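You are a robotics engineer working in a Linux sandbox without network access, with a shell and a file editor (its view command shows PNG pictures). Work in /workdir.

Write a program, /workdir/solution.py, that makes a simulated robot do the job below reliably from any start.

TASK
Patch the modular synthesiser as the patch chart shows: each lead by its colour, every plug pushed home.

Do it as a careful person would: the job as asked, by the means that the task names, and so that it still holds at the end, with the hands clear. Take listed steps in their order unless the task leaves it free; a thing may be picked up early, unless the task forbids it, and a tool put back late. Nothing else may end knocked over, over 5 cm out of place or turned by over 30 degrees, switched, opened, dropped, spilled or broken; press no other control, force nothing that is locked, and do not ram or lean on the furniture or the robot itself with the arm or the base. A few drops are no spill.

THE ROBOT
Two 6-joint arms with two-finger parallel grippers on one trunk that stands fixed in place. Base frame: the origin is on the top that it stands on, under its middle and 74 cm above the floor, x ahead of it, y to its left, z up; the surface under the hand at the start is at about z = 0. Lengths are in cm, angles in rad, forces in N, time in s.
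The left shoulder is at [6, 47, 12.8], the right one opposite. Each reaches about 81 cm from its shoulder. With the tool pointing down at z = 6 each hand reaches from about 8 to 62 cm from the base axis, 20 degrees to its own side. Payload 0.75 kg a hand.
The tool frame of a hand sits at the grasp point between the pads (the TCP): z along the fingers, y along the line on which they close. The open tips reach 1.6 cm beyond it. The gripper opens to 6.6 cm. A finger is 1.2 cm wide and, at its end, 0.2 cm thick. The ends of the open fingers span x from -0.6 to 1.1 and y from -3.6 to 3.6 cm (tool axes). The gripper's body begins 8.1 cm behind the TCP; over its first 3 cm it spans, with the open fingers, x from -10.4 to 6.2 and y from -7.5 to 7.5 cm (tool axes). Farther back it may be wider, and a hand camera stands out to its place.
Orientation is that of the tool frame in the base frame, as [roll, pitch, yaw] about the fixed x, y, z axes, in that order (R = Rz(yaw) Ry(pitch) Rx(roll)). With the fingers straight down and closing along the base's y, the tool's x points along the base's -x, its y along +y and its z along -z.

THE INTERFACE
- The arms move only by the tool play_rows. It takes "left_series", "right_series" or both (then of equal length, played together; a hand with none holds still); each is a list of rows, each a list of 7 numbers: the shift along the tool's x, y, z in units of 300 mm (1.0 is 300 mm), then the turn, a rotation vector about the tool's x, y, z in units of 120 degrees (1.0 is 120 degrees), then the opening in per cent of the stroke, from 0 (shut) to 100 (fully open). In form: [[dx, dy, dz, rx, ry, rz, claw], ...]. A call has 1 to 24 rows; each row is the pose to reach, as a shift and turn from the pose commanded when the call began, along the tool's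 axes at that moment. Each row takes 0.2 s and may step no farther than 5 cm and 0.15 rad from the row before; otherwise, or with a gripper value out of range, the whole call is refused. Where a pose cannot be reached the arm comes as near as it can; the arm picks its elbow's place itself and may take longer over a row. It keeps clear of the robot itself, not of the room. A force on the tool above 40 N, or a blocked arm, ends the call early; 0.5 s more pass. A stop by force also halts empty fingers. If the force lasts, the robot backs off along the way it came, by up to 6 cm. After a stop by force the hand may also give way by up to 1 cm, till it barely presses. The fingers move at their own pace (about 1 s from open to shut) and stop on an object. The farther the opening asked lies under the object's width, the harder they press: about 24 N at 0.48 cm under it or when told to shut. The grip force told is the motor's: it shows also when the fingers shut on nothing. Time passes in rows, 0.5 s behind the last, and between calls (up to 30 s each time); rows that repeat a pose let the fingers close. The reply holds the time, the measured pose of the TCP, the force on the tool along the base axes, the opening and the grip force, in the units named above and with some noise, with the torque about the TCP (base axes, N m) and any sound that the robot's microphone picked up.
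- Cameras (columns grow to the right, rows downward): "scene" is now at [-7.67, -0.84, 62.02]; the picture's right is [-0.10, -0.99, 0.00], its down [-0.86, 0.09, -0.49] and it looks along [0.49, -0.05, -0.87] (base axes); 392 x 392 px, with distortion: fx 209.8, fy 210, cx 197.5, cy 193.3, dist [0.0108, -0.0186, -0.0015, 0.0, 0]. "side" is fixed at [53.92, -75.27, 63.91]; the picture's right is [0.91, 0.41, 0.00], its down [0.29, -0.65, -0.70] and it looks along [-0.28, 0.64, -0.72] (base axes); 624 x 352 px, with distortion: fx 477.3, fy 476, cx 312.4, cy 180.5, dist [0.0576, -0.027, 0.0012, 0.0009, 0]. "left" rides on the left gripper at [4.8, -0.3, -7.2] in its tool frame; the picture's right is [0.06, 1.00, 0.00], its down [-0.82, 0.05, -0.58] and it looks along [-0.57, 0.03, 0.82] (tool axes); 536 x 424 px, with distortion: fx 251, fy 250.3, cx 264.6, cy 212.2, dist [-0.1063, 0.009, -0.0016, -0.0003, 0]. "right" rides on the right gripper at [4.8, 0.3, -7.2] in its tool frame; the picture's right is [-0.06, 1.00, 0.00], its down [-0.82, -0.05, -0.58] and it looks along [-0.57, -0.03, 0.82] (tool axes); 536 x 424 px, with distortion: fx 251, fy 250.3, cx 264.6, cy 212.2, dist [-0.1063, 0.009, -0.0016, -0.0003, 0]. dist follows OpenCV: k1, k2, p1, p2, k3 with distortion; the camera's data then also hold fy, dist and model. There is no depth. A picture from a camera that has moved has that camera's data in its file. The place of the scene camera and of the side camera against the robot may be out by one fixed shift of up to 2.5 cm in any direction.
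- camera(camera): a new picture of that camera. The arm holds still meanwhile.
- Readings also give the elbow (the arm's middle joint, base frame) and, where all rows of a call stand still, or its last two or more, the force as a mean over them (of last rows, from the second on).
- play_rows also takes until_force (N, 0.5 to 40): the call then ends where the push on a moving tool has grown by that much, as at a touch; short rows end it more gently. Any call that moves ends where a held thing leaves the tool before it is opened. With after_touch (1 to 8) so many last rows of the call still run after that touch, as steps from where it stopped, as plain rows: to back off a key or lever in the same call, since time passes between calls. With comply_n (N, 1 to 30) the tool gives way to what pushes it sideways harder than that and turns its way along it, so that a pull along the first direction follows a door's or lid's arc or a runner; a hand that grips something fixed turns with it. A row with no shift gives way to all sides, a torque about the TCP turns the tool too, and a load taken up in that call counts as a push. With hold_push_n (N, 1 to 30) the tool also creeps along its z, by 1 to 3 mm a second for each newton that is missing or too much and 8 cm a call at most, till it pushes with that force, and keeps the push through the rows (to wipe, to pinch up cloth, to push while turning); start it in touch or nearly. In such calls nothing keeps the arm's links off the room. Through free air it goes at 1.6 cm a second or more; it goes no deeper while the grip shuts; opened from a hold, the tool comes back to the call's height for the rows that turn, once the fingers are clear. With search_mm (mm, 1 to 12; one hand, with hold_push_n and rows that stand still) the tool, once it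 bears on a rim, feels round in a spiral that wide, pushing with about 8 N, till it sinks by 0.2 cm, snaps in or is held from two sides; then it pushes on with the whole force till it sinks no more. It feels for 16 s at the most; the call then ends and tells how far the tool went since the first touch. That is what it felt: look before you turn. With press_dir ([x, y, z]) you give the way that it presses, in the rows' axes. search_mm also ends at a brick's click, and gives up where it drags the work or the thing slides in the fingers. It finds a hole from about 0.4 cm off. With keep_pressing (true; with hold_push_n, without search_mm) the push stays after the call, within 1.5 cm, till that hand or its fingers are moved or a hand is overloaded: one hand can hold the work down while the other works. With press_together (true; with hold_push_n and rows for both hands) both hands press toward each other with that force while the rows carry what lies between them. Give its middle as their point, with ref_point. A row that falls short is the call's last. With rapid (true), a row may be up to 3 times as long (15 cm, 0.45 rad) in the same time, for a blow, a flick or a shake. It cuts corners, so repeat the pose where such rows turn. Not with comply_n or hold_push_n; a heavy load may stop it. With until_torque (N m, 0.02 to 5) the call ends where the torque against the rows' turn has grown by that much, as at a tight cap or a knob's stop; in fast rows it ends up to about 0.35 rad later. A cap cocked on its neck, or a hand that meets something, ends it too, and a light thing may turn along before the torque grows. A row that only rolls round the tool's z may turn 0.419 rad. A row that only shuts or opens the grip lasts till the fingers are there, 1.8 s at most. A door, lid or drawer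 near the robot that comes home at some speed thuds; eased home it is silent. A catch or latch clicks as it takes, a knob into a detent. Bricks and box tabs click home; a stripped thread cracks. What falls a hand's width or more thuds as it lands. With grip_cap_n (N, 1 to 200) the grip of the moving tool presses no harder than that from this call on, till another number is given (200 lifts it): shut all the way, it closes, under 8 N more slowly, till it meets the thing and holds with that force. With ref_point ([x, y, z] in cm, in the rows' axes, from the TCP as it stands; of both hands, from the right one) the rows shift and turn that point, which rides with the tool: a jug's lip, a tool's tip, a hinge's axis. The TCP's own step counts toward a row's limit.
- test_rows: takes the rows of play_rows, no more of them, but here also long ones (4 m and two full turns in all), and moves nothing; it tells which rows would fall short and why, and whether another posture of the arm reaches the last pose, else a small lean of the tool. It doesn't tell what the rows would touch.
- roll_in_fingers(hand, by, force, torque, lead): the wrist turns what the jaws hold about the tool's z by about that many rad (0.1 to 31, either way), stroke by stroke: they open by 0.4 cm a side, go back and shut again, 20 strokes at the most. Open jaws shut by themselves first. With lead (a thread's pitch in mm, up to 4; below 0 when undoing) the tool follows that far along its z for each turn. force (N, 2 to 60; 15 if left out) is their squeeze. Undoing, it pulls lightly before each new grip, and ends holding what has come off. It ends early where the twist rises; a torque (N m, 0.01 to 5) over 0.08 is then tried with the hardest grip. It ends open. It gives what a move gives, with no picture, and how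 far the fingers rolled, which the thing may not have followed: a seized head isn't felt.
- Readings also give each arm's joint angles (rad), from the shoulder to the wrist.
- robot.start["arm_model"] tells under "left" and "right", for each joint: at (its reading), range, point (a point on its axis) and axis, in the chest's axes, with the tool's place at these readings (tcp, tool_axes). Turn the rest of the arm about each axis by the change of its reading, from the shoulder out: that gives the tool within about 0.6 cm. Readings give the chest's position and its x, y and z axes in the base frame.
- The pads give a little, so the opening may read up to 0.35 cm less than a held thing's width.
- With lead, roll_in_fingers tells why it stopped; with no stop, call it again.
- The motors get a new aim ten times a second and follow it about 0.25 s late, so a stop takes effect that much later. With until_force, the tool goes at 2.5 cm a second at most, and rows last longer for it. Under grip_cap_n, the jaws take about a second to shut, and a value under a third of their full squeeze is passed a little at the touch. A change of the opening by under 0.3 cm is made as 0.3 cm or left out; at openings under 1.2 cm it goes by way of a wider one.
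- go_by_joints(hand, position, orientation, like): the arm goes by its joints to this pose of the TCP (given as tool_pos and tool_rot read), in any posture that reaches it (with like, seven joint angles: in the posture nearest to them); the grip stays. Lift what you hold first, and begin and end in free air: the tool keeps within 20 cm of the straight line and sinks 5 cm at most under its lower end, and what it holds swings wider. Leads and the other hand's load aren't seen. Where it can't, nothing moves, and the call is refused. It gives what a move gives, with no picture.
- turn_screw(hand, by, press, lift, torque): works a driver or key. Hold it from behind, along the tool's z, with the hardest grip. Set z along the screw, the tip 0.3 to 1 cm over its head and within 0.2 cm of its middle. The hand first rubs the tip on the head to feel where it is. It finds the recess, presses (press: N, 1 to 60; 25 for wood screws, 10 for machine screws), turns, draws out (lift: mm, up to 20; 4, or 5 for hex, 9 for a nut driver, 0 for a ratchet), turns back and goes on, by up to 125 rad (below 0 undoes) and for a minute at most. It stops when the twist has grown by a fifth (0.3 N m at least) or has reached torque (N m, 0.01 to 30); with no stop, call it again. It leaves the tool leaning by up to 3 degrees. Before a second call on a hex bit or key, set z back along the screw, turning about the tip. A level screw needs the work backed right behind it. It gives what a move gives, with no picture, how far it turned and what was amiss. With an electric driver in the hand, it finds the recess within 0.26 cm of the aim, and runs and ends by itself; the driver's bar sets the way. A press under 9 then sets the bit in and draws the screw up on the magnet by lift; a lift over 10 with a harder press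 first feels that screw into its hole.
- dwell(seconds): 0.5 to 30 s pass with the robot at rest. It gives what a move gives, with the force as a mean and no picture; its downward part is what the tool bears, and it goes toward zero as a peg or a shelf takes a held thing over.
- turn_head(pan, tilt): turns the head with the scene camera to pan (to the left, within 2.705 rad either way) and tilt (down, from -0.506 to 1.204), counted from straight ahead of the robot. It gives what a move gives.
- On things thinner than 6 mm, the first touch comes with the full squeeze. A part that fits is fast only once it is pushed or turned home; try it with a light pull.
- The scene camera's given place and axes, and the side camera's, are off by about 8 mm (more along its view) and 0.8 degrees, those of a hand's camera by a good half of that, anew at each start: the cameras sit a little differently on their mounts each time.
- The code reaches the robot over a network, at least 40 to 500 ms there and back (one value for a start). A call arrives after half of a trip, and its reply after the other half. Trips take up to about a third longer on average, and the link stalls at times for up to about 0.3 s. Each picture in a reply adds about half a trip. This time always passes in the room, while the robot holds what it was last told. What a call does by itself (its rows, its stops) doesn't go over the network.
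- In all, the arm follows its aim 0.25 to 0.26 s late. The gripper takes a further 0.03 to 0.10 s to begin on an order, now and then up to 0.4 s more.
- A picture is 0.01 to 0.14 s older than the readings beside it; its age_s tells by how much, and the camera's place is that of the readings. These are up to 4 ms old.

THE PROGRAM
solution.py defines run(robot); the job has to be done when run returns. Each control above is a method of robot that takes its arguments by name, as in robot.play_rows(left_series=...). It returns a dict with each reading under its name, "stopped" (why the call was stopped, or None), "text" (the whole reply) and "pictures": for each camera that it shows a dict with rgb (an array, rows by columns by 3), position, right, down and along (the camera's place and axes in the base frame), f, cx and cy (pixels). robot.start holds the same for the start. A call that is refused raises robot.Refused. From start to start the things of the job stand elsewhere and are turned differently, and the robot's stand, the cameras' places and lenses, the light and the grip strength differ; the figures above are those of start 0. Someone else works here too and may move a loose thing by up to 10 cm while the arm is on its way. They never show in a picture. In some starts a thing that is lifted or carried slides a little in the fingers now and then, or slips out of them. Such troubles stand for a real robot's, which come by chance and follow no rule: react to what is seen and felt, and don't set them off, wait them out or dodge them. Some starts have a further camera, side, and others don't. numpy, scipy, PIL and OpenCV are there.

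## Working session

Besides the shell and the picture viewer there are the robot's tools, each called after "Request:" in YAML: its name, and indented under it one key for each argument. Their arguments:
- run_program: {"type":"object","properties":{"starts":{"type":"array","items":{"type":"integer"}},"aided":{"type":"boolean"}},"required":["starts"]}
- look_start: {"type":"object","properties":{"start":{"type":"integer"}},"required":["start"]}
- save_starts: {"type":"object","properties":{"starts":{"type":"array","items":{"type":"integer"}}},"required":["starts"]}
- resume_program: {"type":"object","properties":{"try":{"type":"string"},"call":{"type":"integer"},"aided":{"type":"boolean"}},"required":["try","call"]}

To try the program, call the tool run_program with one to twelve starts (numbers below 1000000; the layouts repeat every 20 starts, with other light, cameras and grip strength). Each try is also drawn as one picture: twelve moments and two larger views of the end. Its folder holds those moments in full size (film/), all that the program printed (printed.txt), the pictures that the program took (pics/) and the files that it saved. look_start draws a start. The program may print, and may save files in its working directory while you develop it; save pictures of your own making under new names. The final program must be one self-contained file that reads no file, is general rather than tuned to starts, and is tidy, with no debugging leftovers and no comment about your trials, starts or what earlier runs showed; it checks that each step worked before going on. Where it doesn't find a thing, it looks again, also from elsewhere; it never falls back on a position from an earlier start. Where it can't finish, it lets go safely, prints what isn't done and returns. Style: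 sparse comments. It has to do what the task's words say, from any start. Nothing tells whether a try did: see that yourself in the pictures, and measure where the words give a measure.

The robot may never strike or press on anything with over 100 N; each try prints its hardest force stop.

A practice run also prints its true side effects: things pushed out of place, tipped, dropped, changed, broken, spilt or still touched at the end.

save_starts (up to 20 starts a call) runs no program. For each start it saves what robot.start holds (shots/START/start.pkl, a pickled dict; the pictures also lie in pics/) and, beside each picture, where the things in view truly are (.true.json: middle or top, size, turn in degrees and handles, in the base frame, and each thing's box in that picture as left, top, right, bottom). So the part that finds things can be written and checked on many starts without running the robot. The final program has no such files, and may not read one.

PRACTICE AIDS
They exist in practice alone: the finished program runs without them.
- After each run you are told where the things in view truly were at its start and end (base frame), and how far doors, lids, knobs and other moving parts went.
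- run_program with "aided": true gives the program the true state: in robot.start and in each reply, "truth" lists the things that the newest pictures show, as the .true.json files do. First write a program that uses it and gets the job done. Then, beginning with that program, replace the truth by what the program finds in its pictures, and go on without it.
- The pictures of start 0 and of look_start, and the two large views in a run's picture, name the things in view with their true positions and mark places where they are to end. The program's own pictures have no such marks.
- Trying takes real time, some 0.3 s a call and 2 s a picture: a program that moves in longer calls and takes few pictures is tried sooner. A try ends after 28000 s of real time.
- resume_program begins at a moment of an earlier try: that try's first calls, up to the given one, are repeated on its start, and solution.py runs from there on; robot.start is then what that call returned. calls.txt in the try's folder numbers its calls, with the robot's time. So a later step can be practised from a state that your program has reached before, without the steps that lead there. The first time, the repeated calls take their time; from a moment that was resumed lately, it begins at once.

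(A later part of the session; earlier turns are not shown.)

View /workdir/v/a.png

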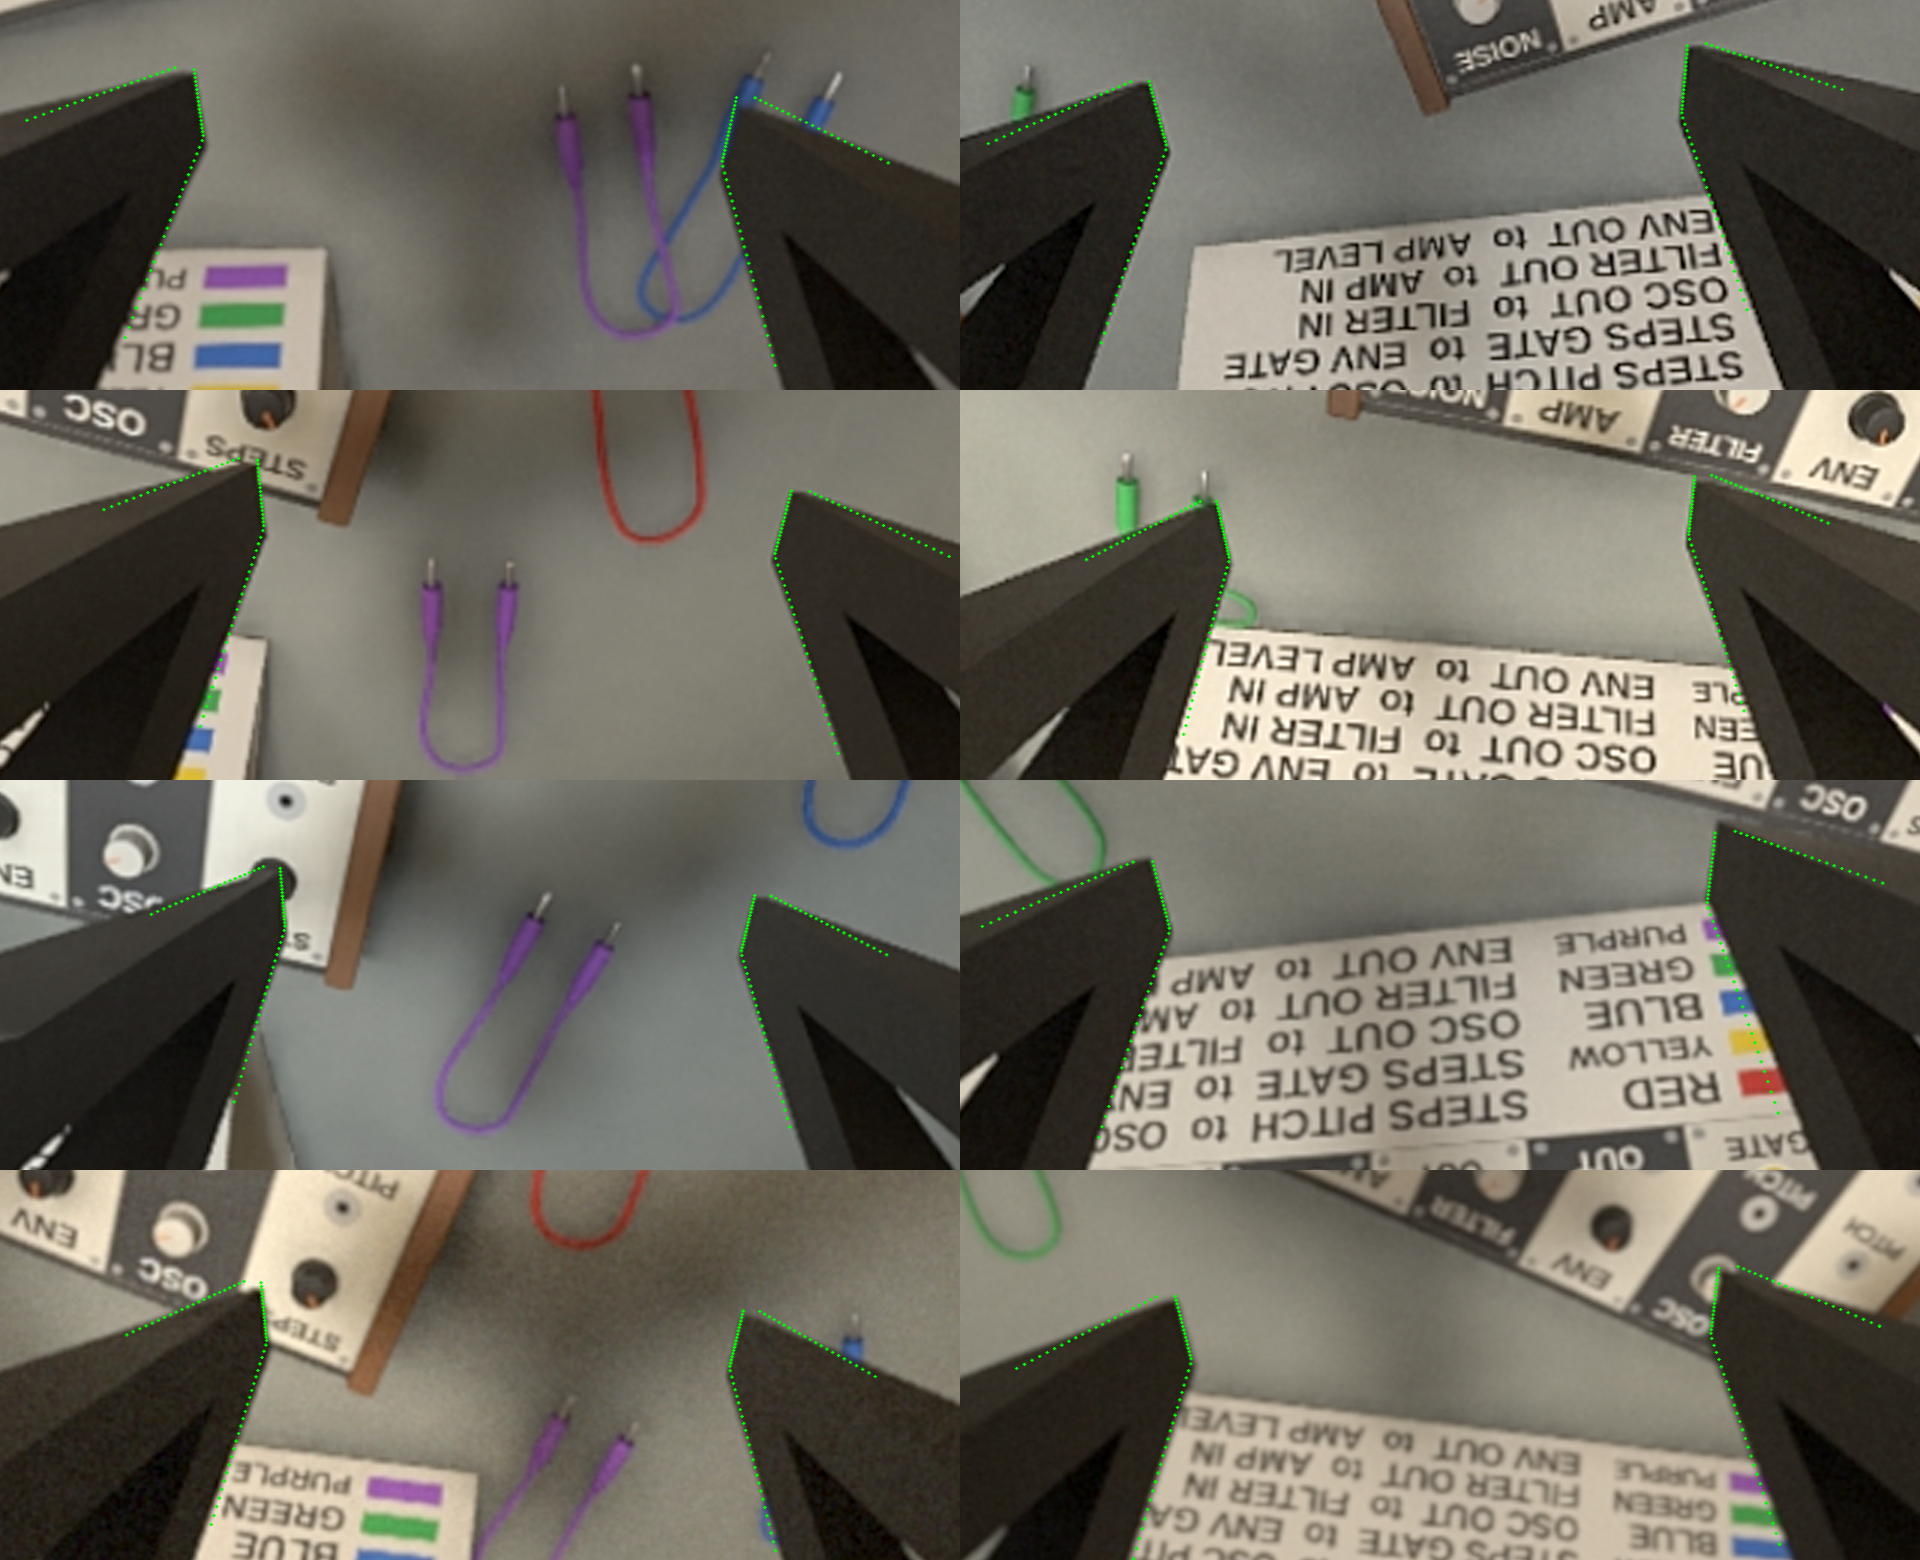

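```bash
cd /workdir && ls && wc -l *.py && cat s0_math.py s1_vision.py
```

```text
colstat.py
dev.py
dev2.py
exp.py
fitpanel.py
kin.py
lib0.py
mont.py
panel.py
pics
runs
s0_math.py
s1_vision.py
shots
show.py
solution.py
start0
t1.py
tpanel.py
v
   23 colstat.py
   27 dev.py
   20 dev2.py
   36 exp.py
   42 fitpanel.py
   27 kin.py
   95 lib0.py
   10 mont.py
  100 panel.py
   78 s0_math.py
  168 s1_vision.py
   13 show.py
  231 solution.py
   12 t1.py
   17 tpanel.py
  899 total
"""Patches the modular synthesiser as its chart shows.

One hand lifts a lead by a plug, each hand takes a plug as it hangs tip down, and the
two hand cameras guide the plugs into their jacks.  Lengths in cm; headings in degrees.
"""
import cv2
import numpy as np
from scipy.spatial.transform import Rotation

UP = np.array([0.0, 0.0, 1.0])


class Setback(Exception):
    """A step did not work."""


def unit(v):
    return v / (np.linalg.norm(v, axis=-1, keepdims=True) + 1e-12)


def turn(rotvec):
    return Rotation.from_rotvec(rotvec).as_matrix()


def turn_of(R):
    return Rotation.from_matrix(R).as_rotvec()


def turn_onto(a, b):
    w = np.cross(a, b)
    return turn(unit(w) * np.arctan2(np.linalg.norm(w), a @ b))


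def yawed(degrees):
    return turn(np.radians(degrees)[..., None] * UP)


def toward(heading):
    return yawed(heading)[..., 0]


def heading_of(v):
    return np.degrees(np.arctan2(v[1], v[0]))


def degrees_between(a, b):
    return np.degrees(np.arccos(np.clip(unit(a) @ unit(b), -1, 1)))


def tool_axes(heading, lean):
    """Fingers leaning from straight down toward the heading, the camera behind them."""
    h, t = toward(heading), np.radians(lean)
    z, x = np.sin(t) * h - np.cos(t) * UP, -np.cos(t) * h - np.sin(t) * UP
    return np.c_[x, np.cross(z, x), z]


class Pose:
    def __init__(self, p, R):
        self.p, self.R = np.array(p, float), np.array(R, float)

    def __matmul__(self, other):
        if isinstance(other, Pose):
            return Pose(self @ other.p, self.R @ other.R)
        return np.asarray(other) @ self.R.T + self.p

    def inv(self):
        return Pose(-self.R.T @ self.p, self.R.T)

    def moved(self, shift):
        return Pose(self.p + shift, self.R)

    def blend(self, other, k):
        return Pose(self.p + k * (other.p - self.p), self.R @ turn(k * turn_of(self.R.T @ other.R)))

    def gap(self, other):
        return np.linalg.norm(other.p - self.p), np.linalg.norm(turn_of(self.R.T @ other.R))


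# ---------------------------------------------------------------- pictures

HUES = {'red': -3, 'yellow': -81, 'blue': 125, 'green': -144, 'purple': 59}


def sample(img, px, outside=np.nan):
    flat = np.clip(px, -99, 9999).reshape(-1, 2).astype('f4')
    n = len(flat)
    flat = np.r_[flat, np.zeros((-n % 1024, 2), 'f4')].reshape(-1, 1024, 2)
    out = cv2.remap(img, flat, None, cv2.INTER_LINEAR, borderMode=cv2.BORDER_CONSTANT, borderValue=(outside,) * 4)
    return out.reshape((-1,) + img.shape[2:])[:n].reshape(px.shape[:-1] + img.shape[2:])


class Picture:
    def __init__(self, data):
        self.data = data
        axes = np.c_[data['right'], data['down'], data['along']]
        self.pose = Pose(data['position'], Rotation.from_matrix(axes).as_matrix())
        self.rgb = cv2.GaussianBlur(data['rgb'].astype('f4'), (0, 0), 0.7)
        self.log = np.log(self.rgb * np.float32([0.94, 1, 1.14]) + 12)
        self.chroma = cv2.GaussianBlur(self.log[..., [0, 2]] - self.log[..., [1]], (0, 0), 0.6)
        self.vivid = np.linalg.norm(self.chroma, axis=2)
        self.grey = np.log(self.rgb.mean(2) + 25)
        self.plain = self.grey.copy()
        self.plain[cv2.dilate((self.vivid > 0.45).astype('u1'), np.ones((5, 5))) > 0] = np.nan
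        self.masks = {}

    def pixels(self, X):
        """Pixels of points that are given in the camera's own frame."""
        d = self.data
        z = np.maximum(X[..., 2], 1e-3)
        x, y = X[..., 0] / z, X[..., 1] / z
        r2 = np.minimum(x * x + y * y, 3.0)
        k1, k2, p1, p2, k3 = d['dist']
        f = 1 + r2 * (k1 + r2 * (k2 + r2 * k3))
        return np.stack([(x * f + 2 * p1 * x * y + p2 * (r2 + 2 * x * x)) * d['f'] + d['cx'],
                         (y * f + p1 * (r2 + 2 * y * y) + 2 * p2 * x * y) * d['fy'] + d['cy']], -1)

    def project(self, X, eye):
        return self.pixels((X - eye.p) @ eye.R)

    def mask(self, colour):
        """How much each pixel looks like the colour, 0 to 1."""
        if colour not in self.masks:
            hue = np.degrees(np.arctan2(self.chroma[..., 1], self.chroma[..., 0]))
            off = np.abs((hue - HUES[colour] + 180) % 360 - 180)
            need = 0.2 + 0.2 * np.clip(self.rgb.max(2) / 90, 0, 1) * (0.7 if colour == 'blue' else 1)
            self.masks[colour] = (np.clip((self.vivid - need) / 0.2 + 0.5, 0, 1) * np.clip((27 - off) / 10, 0, 1)).astype('f4')
        return self.masks[colour]


def strongest(rise, steps):
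    """Place and height of the peak in each row, with a slight liking for the middle."""
    i = np.clip(np.argmax(rise * (1 - 0.4 * (steps / steps[-1]) ** 2), 1), 1, len(steps) - 2)
    a, b, c = (rise[np.arange(len(i)), i + d] for d in (-1, 0, 1))
    return steps[i] + 0.5 * np.clip(0.5 * (c - a) / np.maximum(2 * b - a - c, 1e-6), -1, 1), b


def robust_step(J, off, weight, x, sigma, reach):
    d = np.zeros(len(x))
    for scale in (reach / 2, reach / 3, reach / 4, reach / 4):
        w = weight / (1 + ((off - J @ d) / scale) ** 2) ** 2
        d = np.linalg.solve(J.T @ (J * w[:, None]) + np.diag(sigma ** -2.0), J.T @ (w * off) - x / sigma ** 2)
    return d


def narrow_down(score, sigma, rounds, count):
    """Cross-entropy search around zero; score(xs, k) rates the samples of round k."""
    rng = np.random.default_rng(0)
    x, cov = np.zeros(len(sigma)), np.diag(sigma ** 2)
    for k in range(rounds):
        xs = rng.multivariate_normal(x, cov, count * (1 if k else 3))
        best = xs[np.argsort(0.5 * ((xs / sigma) ** 2).sum(1) - score(xs, k))[:35]]
        x, cov = best[:12].mean(0), np.cov(best.T) * 1.3
    return x


# ---------------------------------------------------------------- rigid things, by their edges

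class Outline:
    """Edge points, their normals toward the lighter side, their tangents and their room to both sides."""

    def __init__(self, rows):
        self.P, self.N, self.T, self.room = (np.array(c, float) for c in zip(*rows))

    @staticmethod
    def line(a, b, normal, room, step):
        a, b = np.array(a, float), np.array(b, float)
        n = max(2, int(np.linalg.norm(b - a) / step))
        return [(a + (b - a) * k, normal, unit(b - a), room) for k in (np.arange(n) + 0.5) / n]

    @staticmethod
    def circle(u, v, r, sign, room, n):
        return [(np.array([u, v, 0]) + r * d, -sign * d, np.cross(UP, d), room) for d in toward(np.arange(n) * 360 / n)]

    def contrast(self, pic, seen, width, every=2):
        use = np.nonzero(self.room >= 0.3)[0][::every]
        step = self.N[use] * np.minimum(self.room[use], width)[:, None]
        d = sample(pic.plain, seen(self.P[use] + step)) - sample(pic.plain, seen(self.P[use] - step))
        return np.nansum(np.clip(d, -0.5, 0.5), -1)

    def fit(self, pic, eye, shift, swing, depth=10):
        """The camera's pose in the thing's frame, the count of edge points met, and their share."""
        pivot = eye @ [0, 0, depth]
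        sigma = np.array([shift] * 3 + [swing] * 3)

        def pose(x):
            Q = turn(x[..., 3:])
            return pivot + x[..., :3] + Q @ (eye.p - pivot), Q @ eye.R

        def seen(x, P):
            p, R = pose(x)
            return pic.pixels((P - p[..., None, :]) @ R)

        x = narrow_down(lambda xs, k: self.contrast(pic, lambda P: seen(xs, P), 1.2 * 0.6 ** k), sigma, 5, 600)
        for reach in (7, 5, 3, 2, 2, 1.5):
            px = seen(x, self.P)
            n = unit(seen(x, self.P + 0.02 * self.T) - px)[:, ::-1] * [1, -1]
            room = ((seen(x, self.P + self.N * self.room[:, None]) - px) * n).sum(1)
            n *= np.sign(room)[:, None]
            s = np.arange(-reach - 1, reach + 1.1, 0.5)
            profile = sample(pic.plain, px[:, None] + s[None, :, None] * n[:, None])
            rise = profile[:, 4:] - profile[:, :-4]
            shown = np.isfinite(rise).all(1) & (np.abs(room) > 1.2)
            off, height = strongest(np.nan_to_num(rise), s[2:-2])
            weight = shown * np.clip(height / 0.25, 0, 1) ** 2 * (height > 0.04)
            J = np.stack([((seen(x + e, self.P) - px) * n).sum(1) for e in np.eye(6) * 1e-4], 1) * 1e4
            d = robust_step(J, off, weight, x, sigma, reach)
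            x = x + d
        met = int(((weight > 0.1) & (np.abs(off - J @ d) < 0.8)).sum())
        return Pose(*pose(x)), met, met / max(shown.sum(), 1)


MODULES, PITCH, JACK_ROWS, PANEL_HEIGHT = 6, 5.08, (0.1, -4.1), 4.8


def jack_point(jack):
    return np.array([(jack[0] - 2.5) * PITCH, JACK_ROWS[jack[1]], 0.0])


def panel_outline():
    rows = []
    for i in range(MODULES):
        u, sign = (i - 2.5) * PITCH, (1 if i % 2 else -1)
        if i < MODULES - 1:
            rows += Outline.line([u + PITCH / 2, -6.3, 0], [u + PITCH / 2, 6.3, 0], [sign, 0, 0], 1.2, 0.4)
        for v in (-6.4, 6.4) if sign < 0 else ():
            rows += Outline.line([u - 1.9, v, 0], [u + 1.9, v, 0], [0, -np.sign(v), 0], 0.8, 0.25)
        for v in JACK_ROWS:
            rows += Outline.circle(u, v, 0.7, sign, 0.35, 20) + Outline.circle(u, v, 0.23, -1, 0.15, 8)
        for du in (-2.1, 2.1):
            rows += Outline.circle(u + du, 6.03, 0.21, sign, 0.12, 6) + Outline.circle(u + du, -6.03, 0.21, sign, 0.12, 6)
    return Outline(rows)


def finger_outline(width):
    rows = []
    for side in (-1, 1):
        front, back, up_back, ridge, up_ridge = (FINGER + [0, width / 2, 0]) * [1, side, 1]
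        rows += Outline.line(front, back, [0, -side, 0.5], 0.6, 0.05)
        rows += Outline.line(back, up_back, [-1, -side, 0], 0.6, 0.12)
        rows += Outline.line(ridge, up_ridge, [1, 0, 1], 0.6, 0.1)
    return Outline(rows)


FINGER = np.array([[0.81, 0, 1.66], [-0.1, 0, 1.6], [-0.87, 0, -1.4], [0.81, 0.2, 1.66], [1.04, 1.0, -0.4]])
PANEL = panel_outline()
```

```bash
cd /workdir && cat lib0.py exp.py dev2.py t1.py show.py mont.py
```

```text
import numpy as np, pickle, time, cv2
from scipy.spatial.transform import Rotation as Rot
np.set_printoptions(precision=3,suppress=True,linewidth=200)
UP=np.array([0,0,1.])
def rot(axis,a):
    x,y,z=axis; c,s=np.cos(a),np.sin(a); k=np.array([[0,-z,y],[z,0,-x],[-y,x,0]])
    return np.eye(3)+s*k+(1-c)*k@k
def logr(R): return Rot.from_matrix(R).as_rotvec()
def expr(w): return Rot.from_rotvec(w).as_matrix()
def hd(a): return np.array([np.cos(np.radians(a)),np.sin(np.radians(a)),0])
def tool(head,tilt):
    """camera side toward head; fingers lean by tilt toward it"""
    h=hd(head); t=np.radians(tilt); z=-np.cos(t)*UP+np.sin(t)*h; x=np.cos(t)*h+np.sin(t)*UP
    return np.c_[x,np.cross(z,x),z]
class Chain:
    def __init__(s,start,n):
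        m=start['arm_model'][n]; use=[i for i,r in enumerate(m['range']) if r[1]>r[0]]; s.use=use
        o=np.array(start['chest position']); A=np.array(start['chest axes']).T
        s.at=np.array(m['at'])[use]; s.lim=np.array(m['range'])[use]
        s.pt=np.array(m['point'])[use]@A.T+o; s.ax=np.array(m['axis'])[use]@A.T; s.ax/=np.linalg.norm(s.ax,axis=1)[:,None]
        s.p=A@m['tcp']+o; s.R=Rot.from_matrix(A@np.array(m['tool_axes']).T).as_matrix()
    def fk(s,q):
        R=np.eye(3); t=np.zeros(3); P=[];X=[]
        for i in range(6):
            P.append(R@s.pt[i]+t); X.append(R@s.ax[i])
            r=rot(s.ax[i],q[i]-s.at[i]); t=t+R@(s.pt[i]-r@s.pt[i]); R=R@r
        p=R@s.p+t; P=np.array(P); X=np.array(X)
        return p,R@s.R,np.r_[np.cross(X,p-P).T,X.T]
    def ik(s,p,R,q):
        q=np.array(q,float)
        for i in range(60):
            a,B,J=s.fk(q); e=np.r_[p-a,20*logr(R@B.T)]
            if np.linalg.norm(e)<1e-4: return q
            J=J.copy(); J[3:]*=20
            d=np.linalg.solve(J.T@J+0.05*np.eye(6),J.T@e); q=np.clip(q+d*min(1,.4/np.abs(d).max()),s.lim[:,0],s.lim[:,1])
        return None
LOG=[]
MODEL={'arm_model': {'left': {'at': [0.89658, 0.22846, 0.0, 1.26432, 0.00035, 1.66539, 0.89029], 'range': [[-3.05433, 3.05433], [-1.81514, 1.22173], [0.0, 0.0], [0.03491, 3.10669], [-3.05433, 3.05433], [-1.8326, 2.19911], [-3.05433, 3.05433]], 'point': [[6.0, 47.0, -4.8], [6.0, 47.0, 0.0], [6.0, 47.0, 0.0], [13.86, 37.16, 27.87], [26.31, 21.58, 29.43], [32.54, 13.8, 30.21], [32.42, 13.93, 19.74]], 'axis': [[0.0, 0.0, -1.0], [0.7812, 0.6243, 0.0], [0.0, 0.0, 0.0], [0.7812, 0.6243, 0.0], [-0.6224, 0.7788, -0.0779], [0.7812, 0.6243, -0.0004], [0.0107, -0.0127, 0.9999]], 'slides': [False, False, False, False, False, False, False], 'tcp': [32.33, 14.05, 10.24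], 'tool_axes': [[-0.9999, 0.0055, 0.0099], [0.0056, 0.9999, 0.0127], [-0.0099, 0.0127, -0.9999]]}, 'right': {'at': [0.88977, 0.21031, 0.0, 1.16152, 0.00122, 1.78565, 0.88261], 'range': [[-3.05433, 3.05433], [-1.81514, 1.22173], [0.0, 0.0], [0.03491, 3.10669], [-3.05433, 3.05433], [-1.8326, 2.19911], [-3.05433, 3.05433]], 'point': [[6.0, -47.0, -4.8], [6.0, -47.0, 0.0], [6.0, -47.0, 0.0], [13.61, -37.61, 28.1], [25.95, -22.38, 32.05], [32.12, -14.76, 34.03], [32.01, -14.88, 23.56]], 'axis': [[0.0, 0.0, 1.0], [-0.777, 0.6295, 0.0], [0.0, 0.0, 0.0], [-0.777, 0.6295, 0.0], [0.6171, 0.7616, 0.1976], [-0.7771, 0.6294, 0.0012], [-0.011, -0.0116, -0.9999]], 'slides': [False, False, False, False, False, False, False], 'tcp': [31.91, -14.99, 14.06], 'tool_axes': [[-0.9999, -0.0067, 0.0103], [-0.0068, 0.9999, -0.0115], [-0.0102, -0.0116, -0.9999]]}}, 'chest position': [-0.01, 0.02, 12.79], 'chest axes': [[1.0, 0.0, 0.0], [0.0, 1.0, 0.0], [0.0, 0.0, 1.0]]}
class Arm:
    def __init__(s,robot,n,st=None):
        s.r=robot; s.n=n; o=robot.start if 't' in robot.start else robot.dwell(seconds=.5); s.c=Chain(MODEL,n); s.read(o); s.p,s.R=s.mp,s.mR; s.g=100
    def read(s,o):
        n=s.n; s.mp=np.array(o[n+'_tool_pos'],float); s.mR=Rot.from_euler('xyz',o[n+'_tool_rot']).as_matrix()
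        s.q=np.array(o[n+'_joint angles'])[s.c.use]; q=s.c.ik(s.mp,s.mR,s.q)
        if q is not None: s.q=q
        s.F=np.array(o[n+'_force']); s.M=np.array(o[n+'_moment']); s.w=o[n+'_width']
    def play(s,poses,g=None,quiet=False,**kw):
        g=s.g if g is None else g
        while poses:
            part,poses=poses[:20],poses[20:]
            rows=[[float(x) for x in np.r_[s.R.T@(p-s.p)/30,logr(s.R.T@R)/np.radians(120),g]] for p,R in part]
            o=s.r.play_rows(**{s.n+'_series':rows},**kw); s.read(o); s.p,s.R=part[-1]; s.g=g
            extra=[l for l in o['text'].split('\n') if not l.startswith(('left_','right_','chest','head','t:','left joints','right joints'))]
            if o['stopped'] or 'out of reach' in o['text']: s.p,s.R=s.mp,s.mR; poses=[]
            LOG.append(dict(n=s.n,p=s.p,R=s.R,o=o))
        if not quiet: print(o['t'],s.n,'at',s.mp,'err',s.mp-part[-1][0],np.degrees(logr(s.mR@part[-1][1].T)).round(1),'F',s.F,'w',s.w,o[s.n+'_finger_force'],extra)
        return o
    def line(s,p,R,step):
        w=logr(s.R.T@R); n=int(max(1,np.ceil(np.linalg.norm(p-s.p)/step),np.ceil(np.linalg.norm(w)/0.14)))
        return [(s.p+(p-s.p)*k/n,s.R@expr(w*k/n)) for k in range(1,n+1)]
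    def go(s,p,R=None,g=None,step=4,hold=0,**kw):
        p=np.array(p,float); R=s.R if R is None else R; poses=s.line(p,R,step); q=s.q
        for a,B in poses:
            q=s.c.ik(a,B,q)
            if q is None: raise RuntimeError(f'no reach {a}')
        return s.play(poses+[poses[-1]]*hold,g,**kw)
    def sync(s,p,R):
        o=s.r.go_by_joints(hand=s.n,position=[float(x) for x in p],orientation=[float(x) for x in Rot.from_matrix(R).as_euler('xyz')])
        s.read(o); s.p,s.R=np.array(p,float),R; print('sync',s.mp-s.p,np.degrees(logr(s.mR@R.T)),s.F)
def cam(robot,c):
    o=robot.camera(camera=c); LOG.append(dict(cam=c,o=o)); return o['pictures'][c]
def camR(p): return Rot.from_matrix(np.c_[p['right'],p['down'],p['along']]).as_matrix()
def proj(p,X,R=None,t=None):
    R=camR(p) if R is None else R; t=p['position'] if t is None else t
    Xc=(np.asarray(X,float).reshape(-1,3)-t)@R
    x=Xc[:,0]/Xc[:,2]; y=Xc[:,1]/Xc[:,2]; r2=x*x+y*y; k1,k2,p1,p2,k3=p['dist']
    f=1+k1*r2+k2*r2*r2+k3*r2**3
    return np.c_[(x*f+2*p1*x*y+p2*(r2+2*x*x))*p['f']+p['cx'],(y*f+p1*(r2+2*y*y)+2*p2*x*y)*p['fy']+p['cy']]
def topview(p,c,z,s=20,w=8):
    U,V=np.meshgrid(np.arange(-w*s,w*s+1)/s,np.arange(-w*s,w*s+1)/s)
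    m=proj(p,np.stack([c[0]+U,c[1]+V,z+0*U],-1)).reshape(U.shape+(2,)).astype('f4')
    return cv2.remap(p['rgb'],m[...,0],m[...,1],cv2.INTER_LINEAR)
HUE=dict(red=2,yellow=22,green=65,blue=108,purple=140)
def plugs(p,c,col,z=.5):
    im=topview(p,c,z); h=cv2.cvtColor(im,cv2.COLOR_RGB2HSV).astype(int)
    m=((np.abs((h[...,0]-HUE[col]+90)%180-90)<9)&(h[...,1]>150)&(h[...,2]>25)).astype('u1')
    m=cv2.morphologyEx(m,cv2.MORPH_OPEN,cv2.getStructuringElement(cv2.MORPH_ELLIPSE,(15,15)))
    n,l=cv2.connectedComponents(m); out=[]
    for k in range(1,n):
        y,x=np.nonzero(l==k)
        if len(x)<500: continue
        P=np.c_[x,y]/20-8+np.array(c[:2]); u=np.linalg.svd(P-P.mean(0),full_matrices=False)[2][0]
        if u[0]>0: u=-u
        out.append((P.mean(0),np.degrees(np.arctan2(u[1],u[0])),np.ptp(P@u),len(x)/400))
    print(out); return out
def run(robot):
  try:
    L,R=Arm(robot,'left'),Arm(robot,'right'); L.g=0
    A=rot(UP,np.radians(-77)); C=np.array([30.2,-3.7,PANEL_Z]); J=jack_point((0,0))
    W=dict(A=A,C=C)
    def look(s=1.2):
        p=cam(robot,'left'); Rc=camR(p); tc=p['position']
        R1,t1,n,fr,_,_=fit_plate(p,W['A'].T@Rc,W['A'].T@(tc-W['C']),s,s/25)
        W['A']=Rc@R1.T; W['C']=tc-W['A']@t1
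        # in-hand pose from the pick geometry
        d=cv2.undistortPoints(np.array([[[258.5,115.]]]),np.array([[p['f'],0,p['cx']],[0,p['fy'],p['cy']],[0,0,1]]),p['dist'])[0,0]
        d=L.mR.T@Rc@np.r_[d,1]; c=L.mR.T@(tc-L.mp); dn=np.array([-np.sin(.698),0,np.cos(.698)])
        ax=np.array([np.cos(.698),0,np.sin(.698)]); face=c+d*(1.11-c@dn)/(d@dn); W['tip']=face+1.3*ax; W['ax']=ax
        tip=W['A'].T@(L.mp+L.mR@W['tip']-W['C'])-J
        print('look',n,round(fr,2),'C',W['C'],'tiptool',W['tip'],'tip-jack',tip,'axis',W['A'].T@L.mR@ax)
        return tip
    def target(h):
        a=L.mR@W['ax']; w=np.cross(a,-W['A'][:,2]); Rn=expr(w)@L.mR
        return W['C']+W['A']@(J+[0,0,h])-Rn@W['tip'],Rn
    def precise(p,Rn):
        qt=L.c.ik(p,Rn,L.q); qc=L.c.ik(L.p,L.R,L.q); qn=qt+(qc-L.q if W.get('same') else 0); W['same']=True
        back=qn+np.array([.012,-.035,-.03,.012,.015,.015])
        ps=[L.c.fk(q)[:2] for q in (back,back,qn+(back-qn)*.5,qn,qn)]
        L.play(L.line(*ps[0],2)+ps[1:])
    R.go([20,-2,14],tool(220,-55))
    L.go(C+A@J+[-2,0,20],tool(180,-50),step=2)
    L.go(C+A@J+[-2,0,8],step=2,hold=2); look()
    precise(*target(2.)); look(.5)
    precise(*target(1.)); look(.3)
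    precise(*target(1.)); look(.3); cam(robot,'right')
    L.go(L.p-W['A'][:,2]*2.5,step=.2,until_force=5); look(.3); cam(robot,'right')
    pd=[float(x) for x in L.R.T@-W['A'][:,2]]
    o=L.play([(L.p,L.R)]*6,hold_push_n=12,search_mm=5,press_dir=pd); print(o['text']); L.p,L.R=L.mp,L.mR
    look(.5); cam(robot,'right'); print([t for t in LOG[-1]['o']['truth'] if 'red plug' in t['name']])
  finally:
    pickle.dump(LOG,open('log.pkl','wb'))
import json,pickle,glob,time,sys,os
from mont import mont
for _f in sorted(glob.glob('s[0-9]_*.py')): exec(compile(open(_f).read(),_f,'exec'))
np.set_printoptions(precision=3,suppress=True,linewidth=200)
def load(path):
    j=json.load(open(path.replace('.png','.json')))
    j={k:(np.array(v,float) if isinstance(v,list) else v) for k,v in j.items()}
    j['rgb']=cv2.imread(path)[:,:,::-1].copy()
    return Picture(j)
def start(s): return pickle.load(open(f'shots/{s}/start.pkl','rb'))
def truth(s):
    th={}
    for f in sorted(glob.glob(f'shots/{s}/pics/*.true.json')):
        for t in json.load(open(f))['things']: th[(t['name'],tuple(t['centre']))]=t
    return list(th.values())
def toolpose(o,n): return Pose(o[n+'_tool_pos'],Rotation.from_euler('xyz',o[n+'_tool_rot']).as_matrix())
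def canvas(pic,sc=1.5,gamma=.75):
    im=cv2.resize(pic.data['rgb'][:,:,::-1],None,fx=sc,fy=sc,interpolation=cv2.INTER_CUBIC); return (255*(im/255.)**gamma).astype('uint8')
def dots(im,px,sc,c=(0,255,0),r=1):
    for x in np.reshape(px,(-1,2)): cv2.circle(im,tuple(int(v) for v in np.clip(((x+.5)*sc-.5)*8,-9e4,9e4).round()),int(r*8),c,-1,cv2.LINE_AA,3)
exec(open('dev2.py').read())
ims=[];D={'left':[],'right':[]}
for s in range(20):
  st=start(s)
  for h in ('left','right'):
    pic=Picture(st['pictures'][h]); eye0=toolpose(st,h).inv()@pic.pose; F=finger_outline(6.6)
    e,n,fr=F.fit(pic,eye0,.55,.008); print(s,h,n,round(fr,2),e.p-eye0.p,np.degrees(turn_of(e.R@eye0.R.T)).round(1))
    if fr>.6: D[h].append(e.p-eye0.p)
    if s in (0,1,7,12):
        im=canvas(pic,3); dots(im,pic.project(F.P,e),3); ims.append(im[390:780,300:1260])
for h in D: print(h,np.mean(D[h],0),np.std(D[h],0))
cv2.imwrite('v/a.png',mont(ims,2))
import sys,glob
from mont import *
r=sys.argv[1]; r=sorted(glob.glob('runs/*'))[-1] if r=='last' else glob.glob(f'runs/{r}*')[0]
cols=int(sys.argv[2]); sc=float(sys.argv[3])
fs=[]
for a in sys.argv[4:]:
    if '-' in a:
        lo,hi=map(int,a.split('-')); fs+=[f for f in sorted(glob.glob(f'{r}/pics/*.png')) if lo<=int(f.split('/')[-1].split('_')[0])<=hi]
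    else: fs+=glob.glob(f'{r}/pics/{int(a):03d}_*.png')
ims=[]
for f in fs:
    i=cv2.imread(f); i=(255*(i/255.)**0.75).astype('uint8'); cv2.putText(i,f.split('/')[-1][:-4],(4,16),0,0.55,(0,255,255),1); ims.append(i)
cv2.imwrite('v/a.png',mont(ims,cols,sc))
import cv2, numpy as np, sys
def mont(ims, cols, scale=1.0):
    ims=[cv2.resize(i,None,fx=scale,fy=scale,interpolation=cv2.INTER_CUBIC) if scale!=1 else i for i in ims]
    h=max(i.shape[0] for i in ims); w=max(i.shape[1] for i in ims)
    rows=(len(ims)+cols-1)//cols
    out=np.zeros((rows*h,cols*w,3),np.uint8)
    for k,i in enumerate(ims):
        if i.ndim==2: i=cv2.cvtColor(i,cv2.COLOR_GRAY2BGR)
        out[k//cols*h:k//cols*h+i.shape[0], k%cols*w:k%cols*w+i.shape[1]]=i
    return out
```

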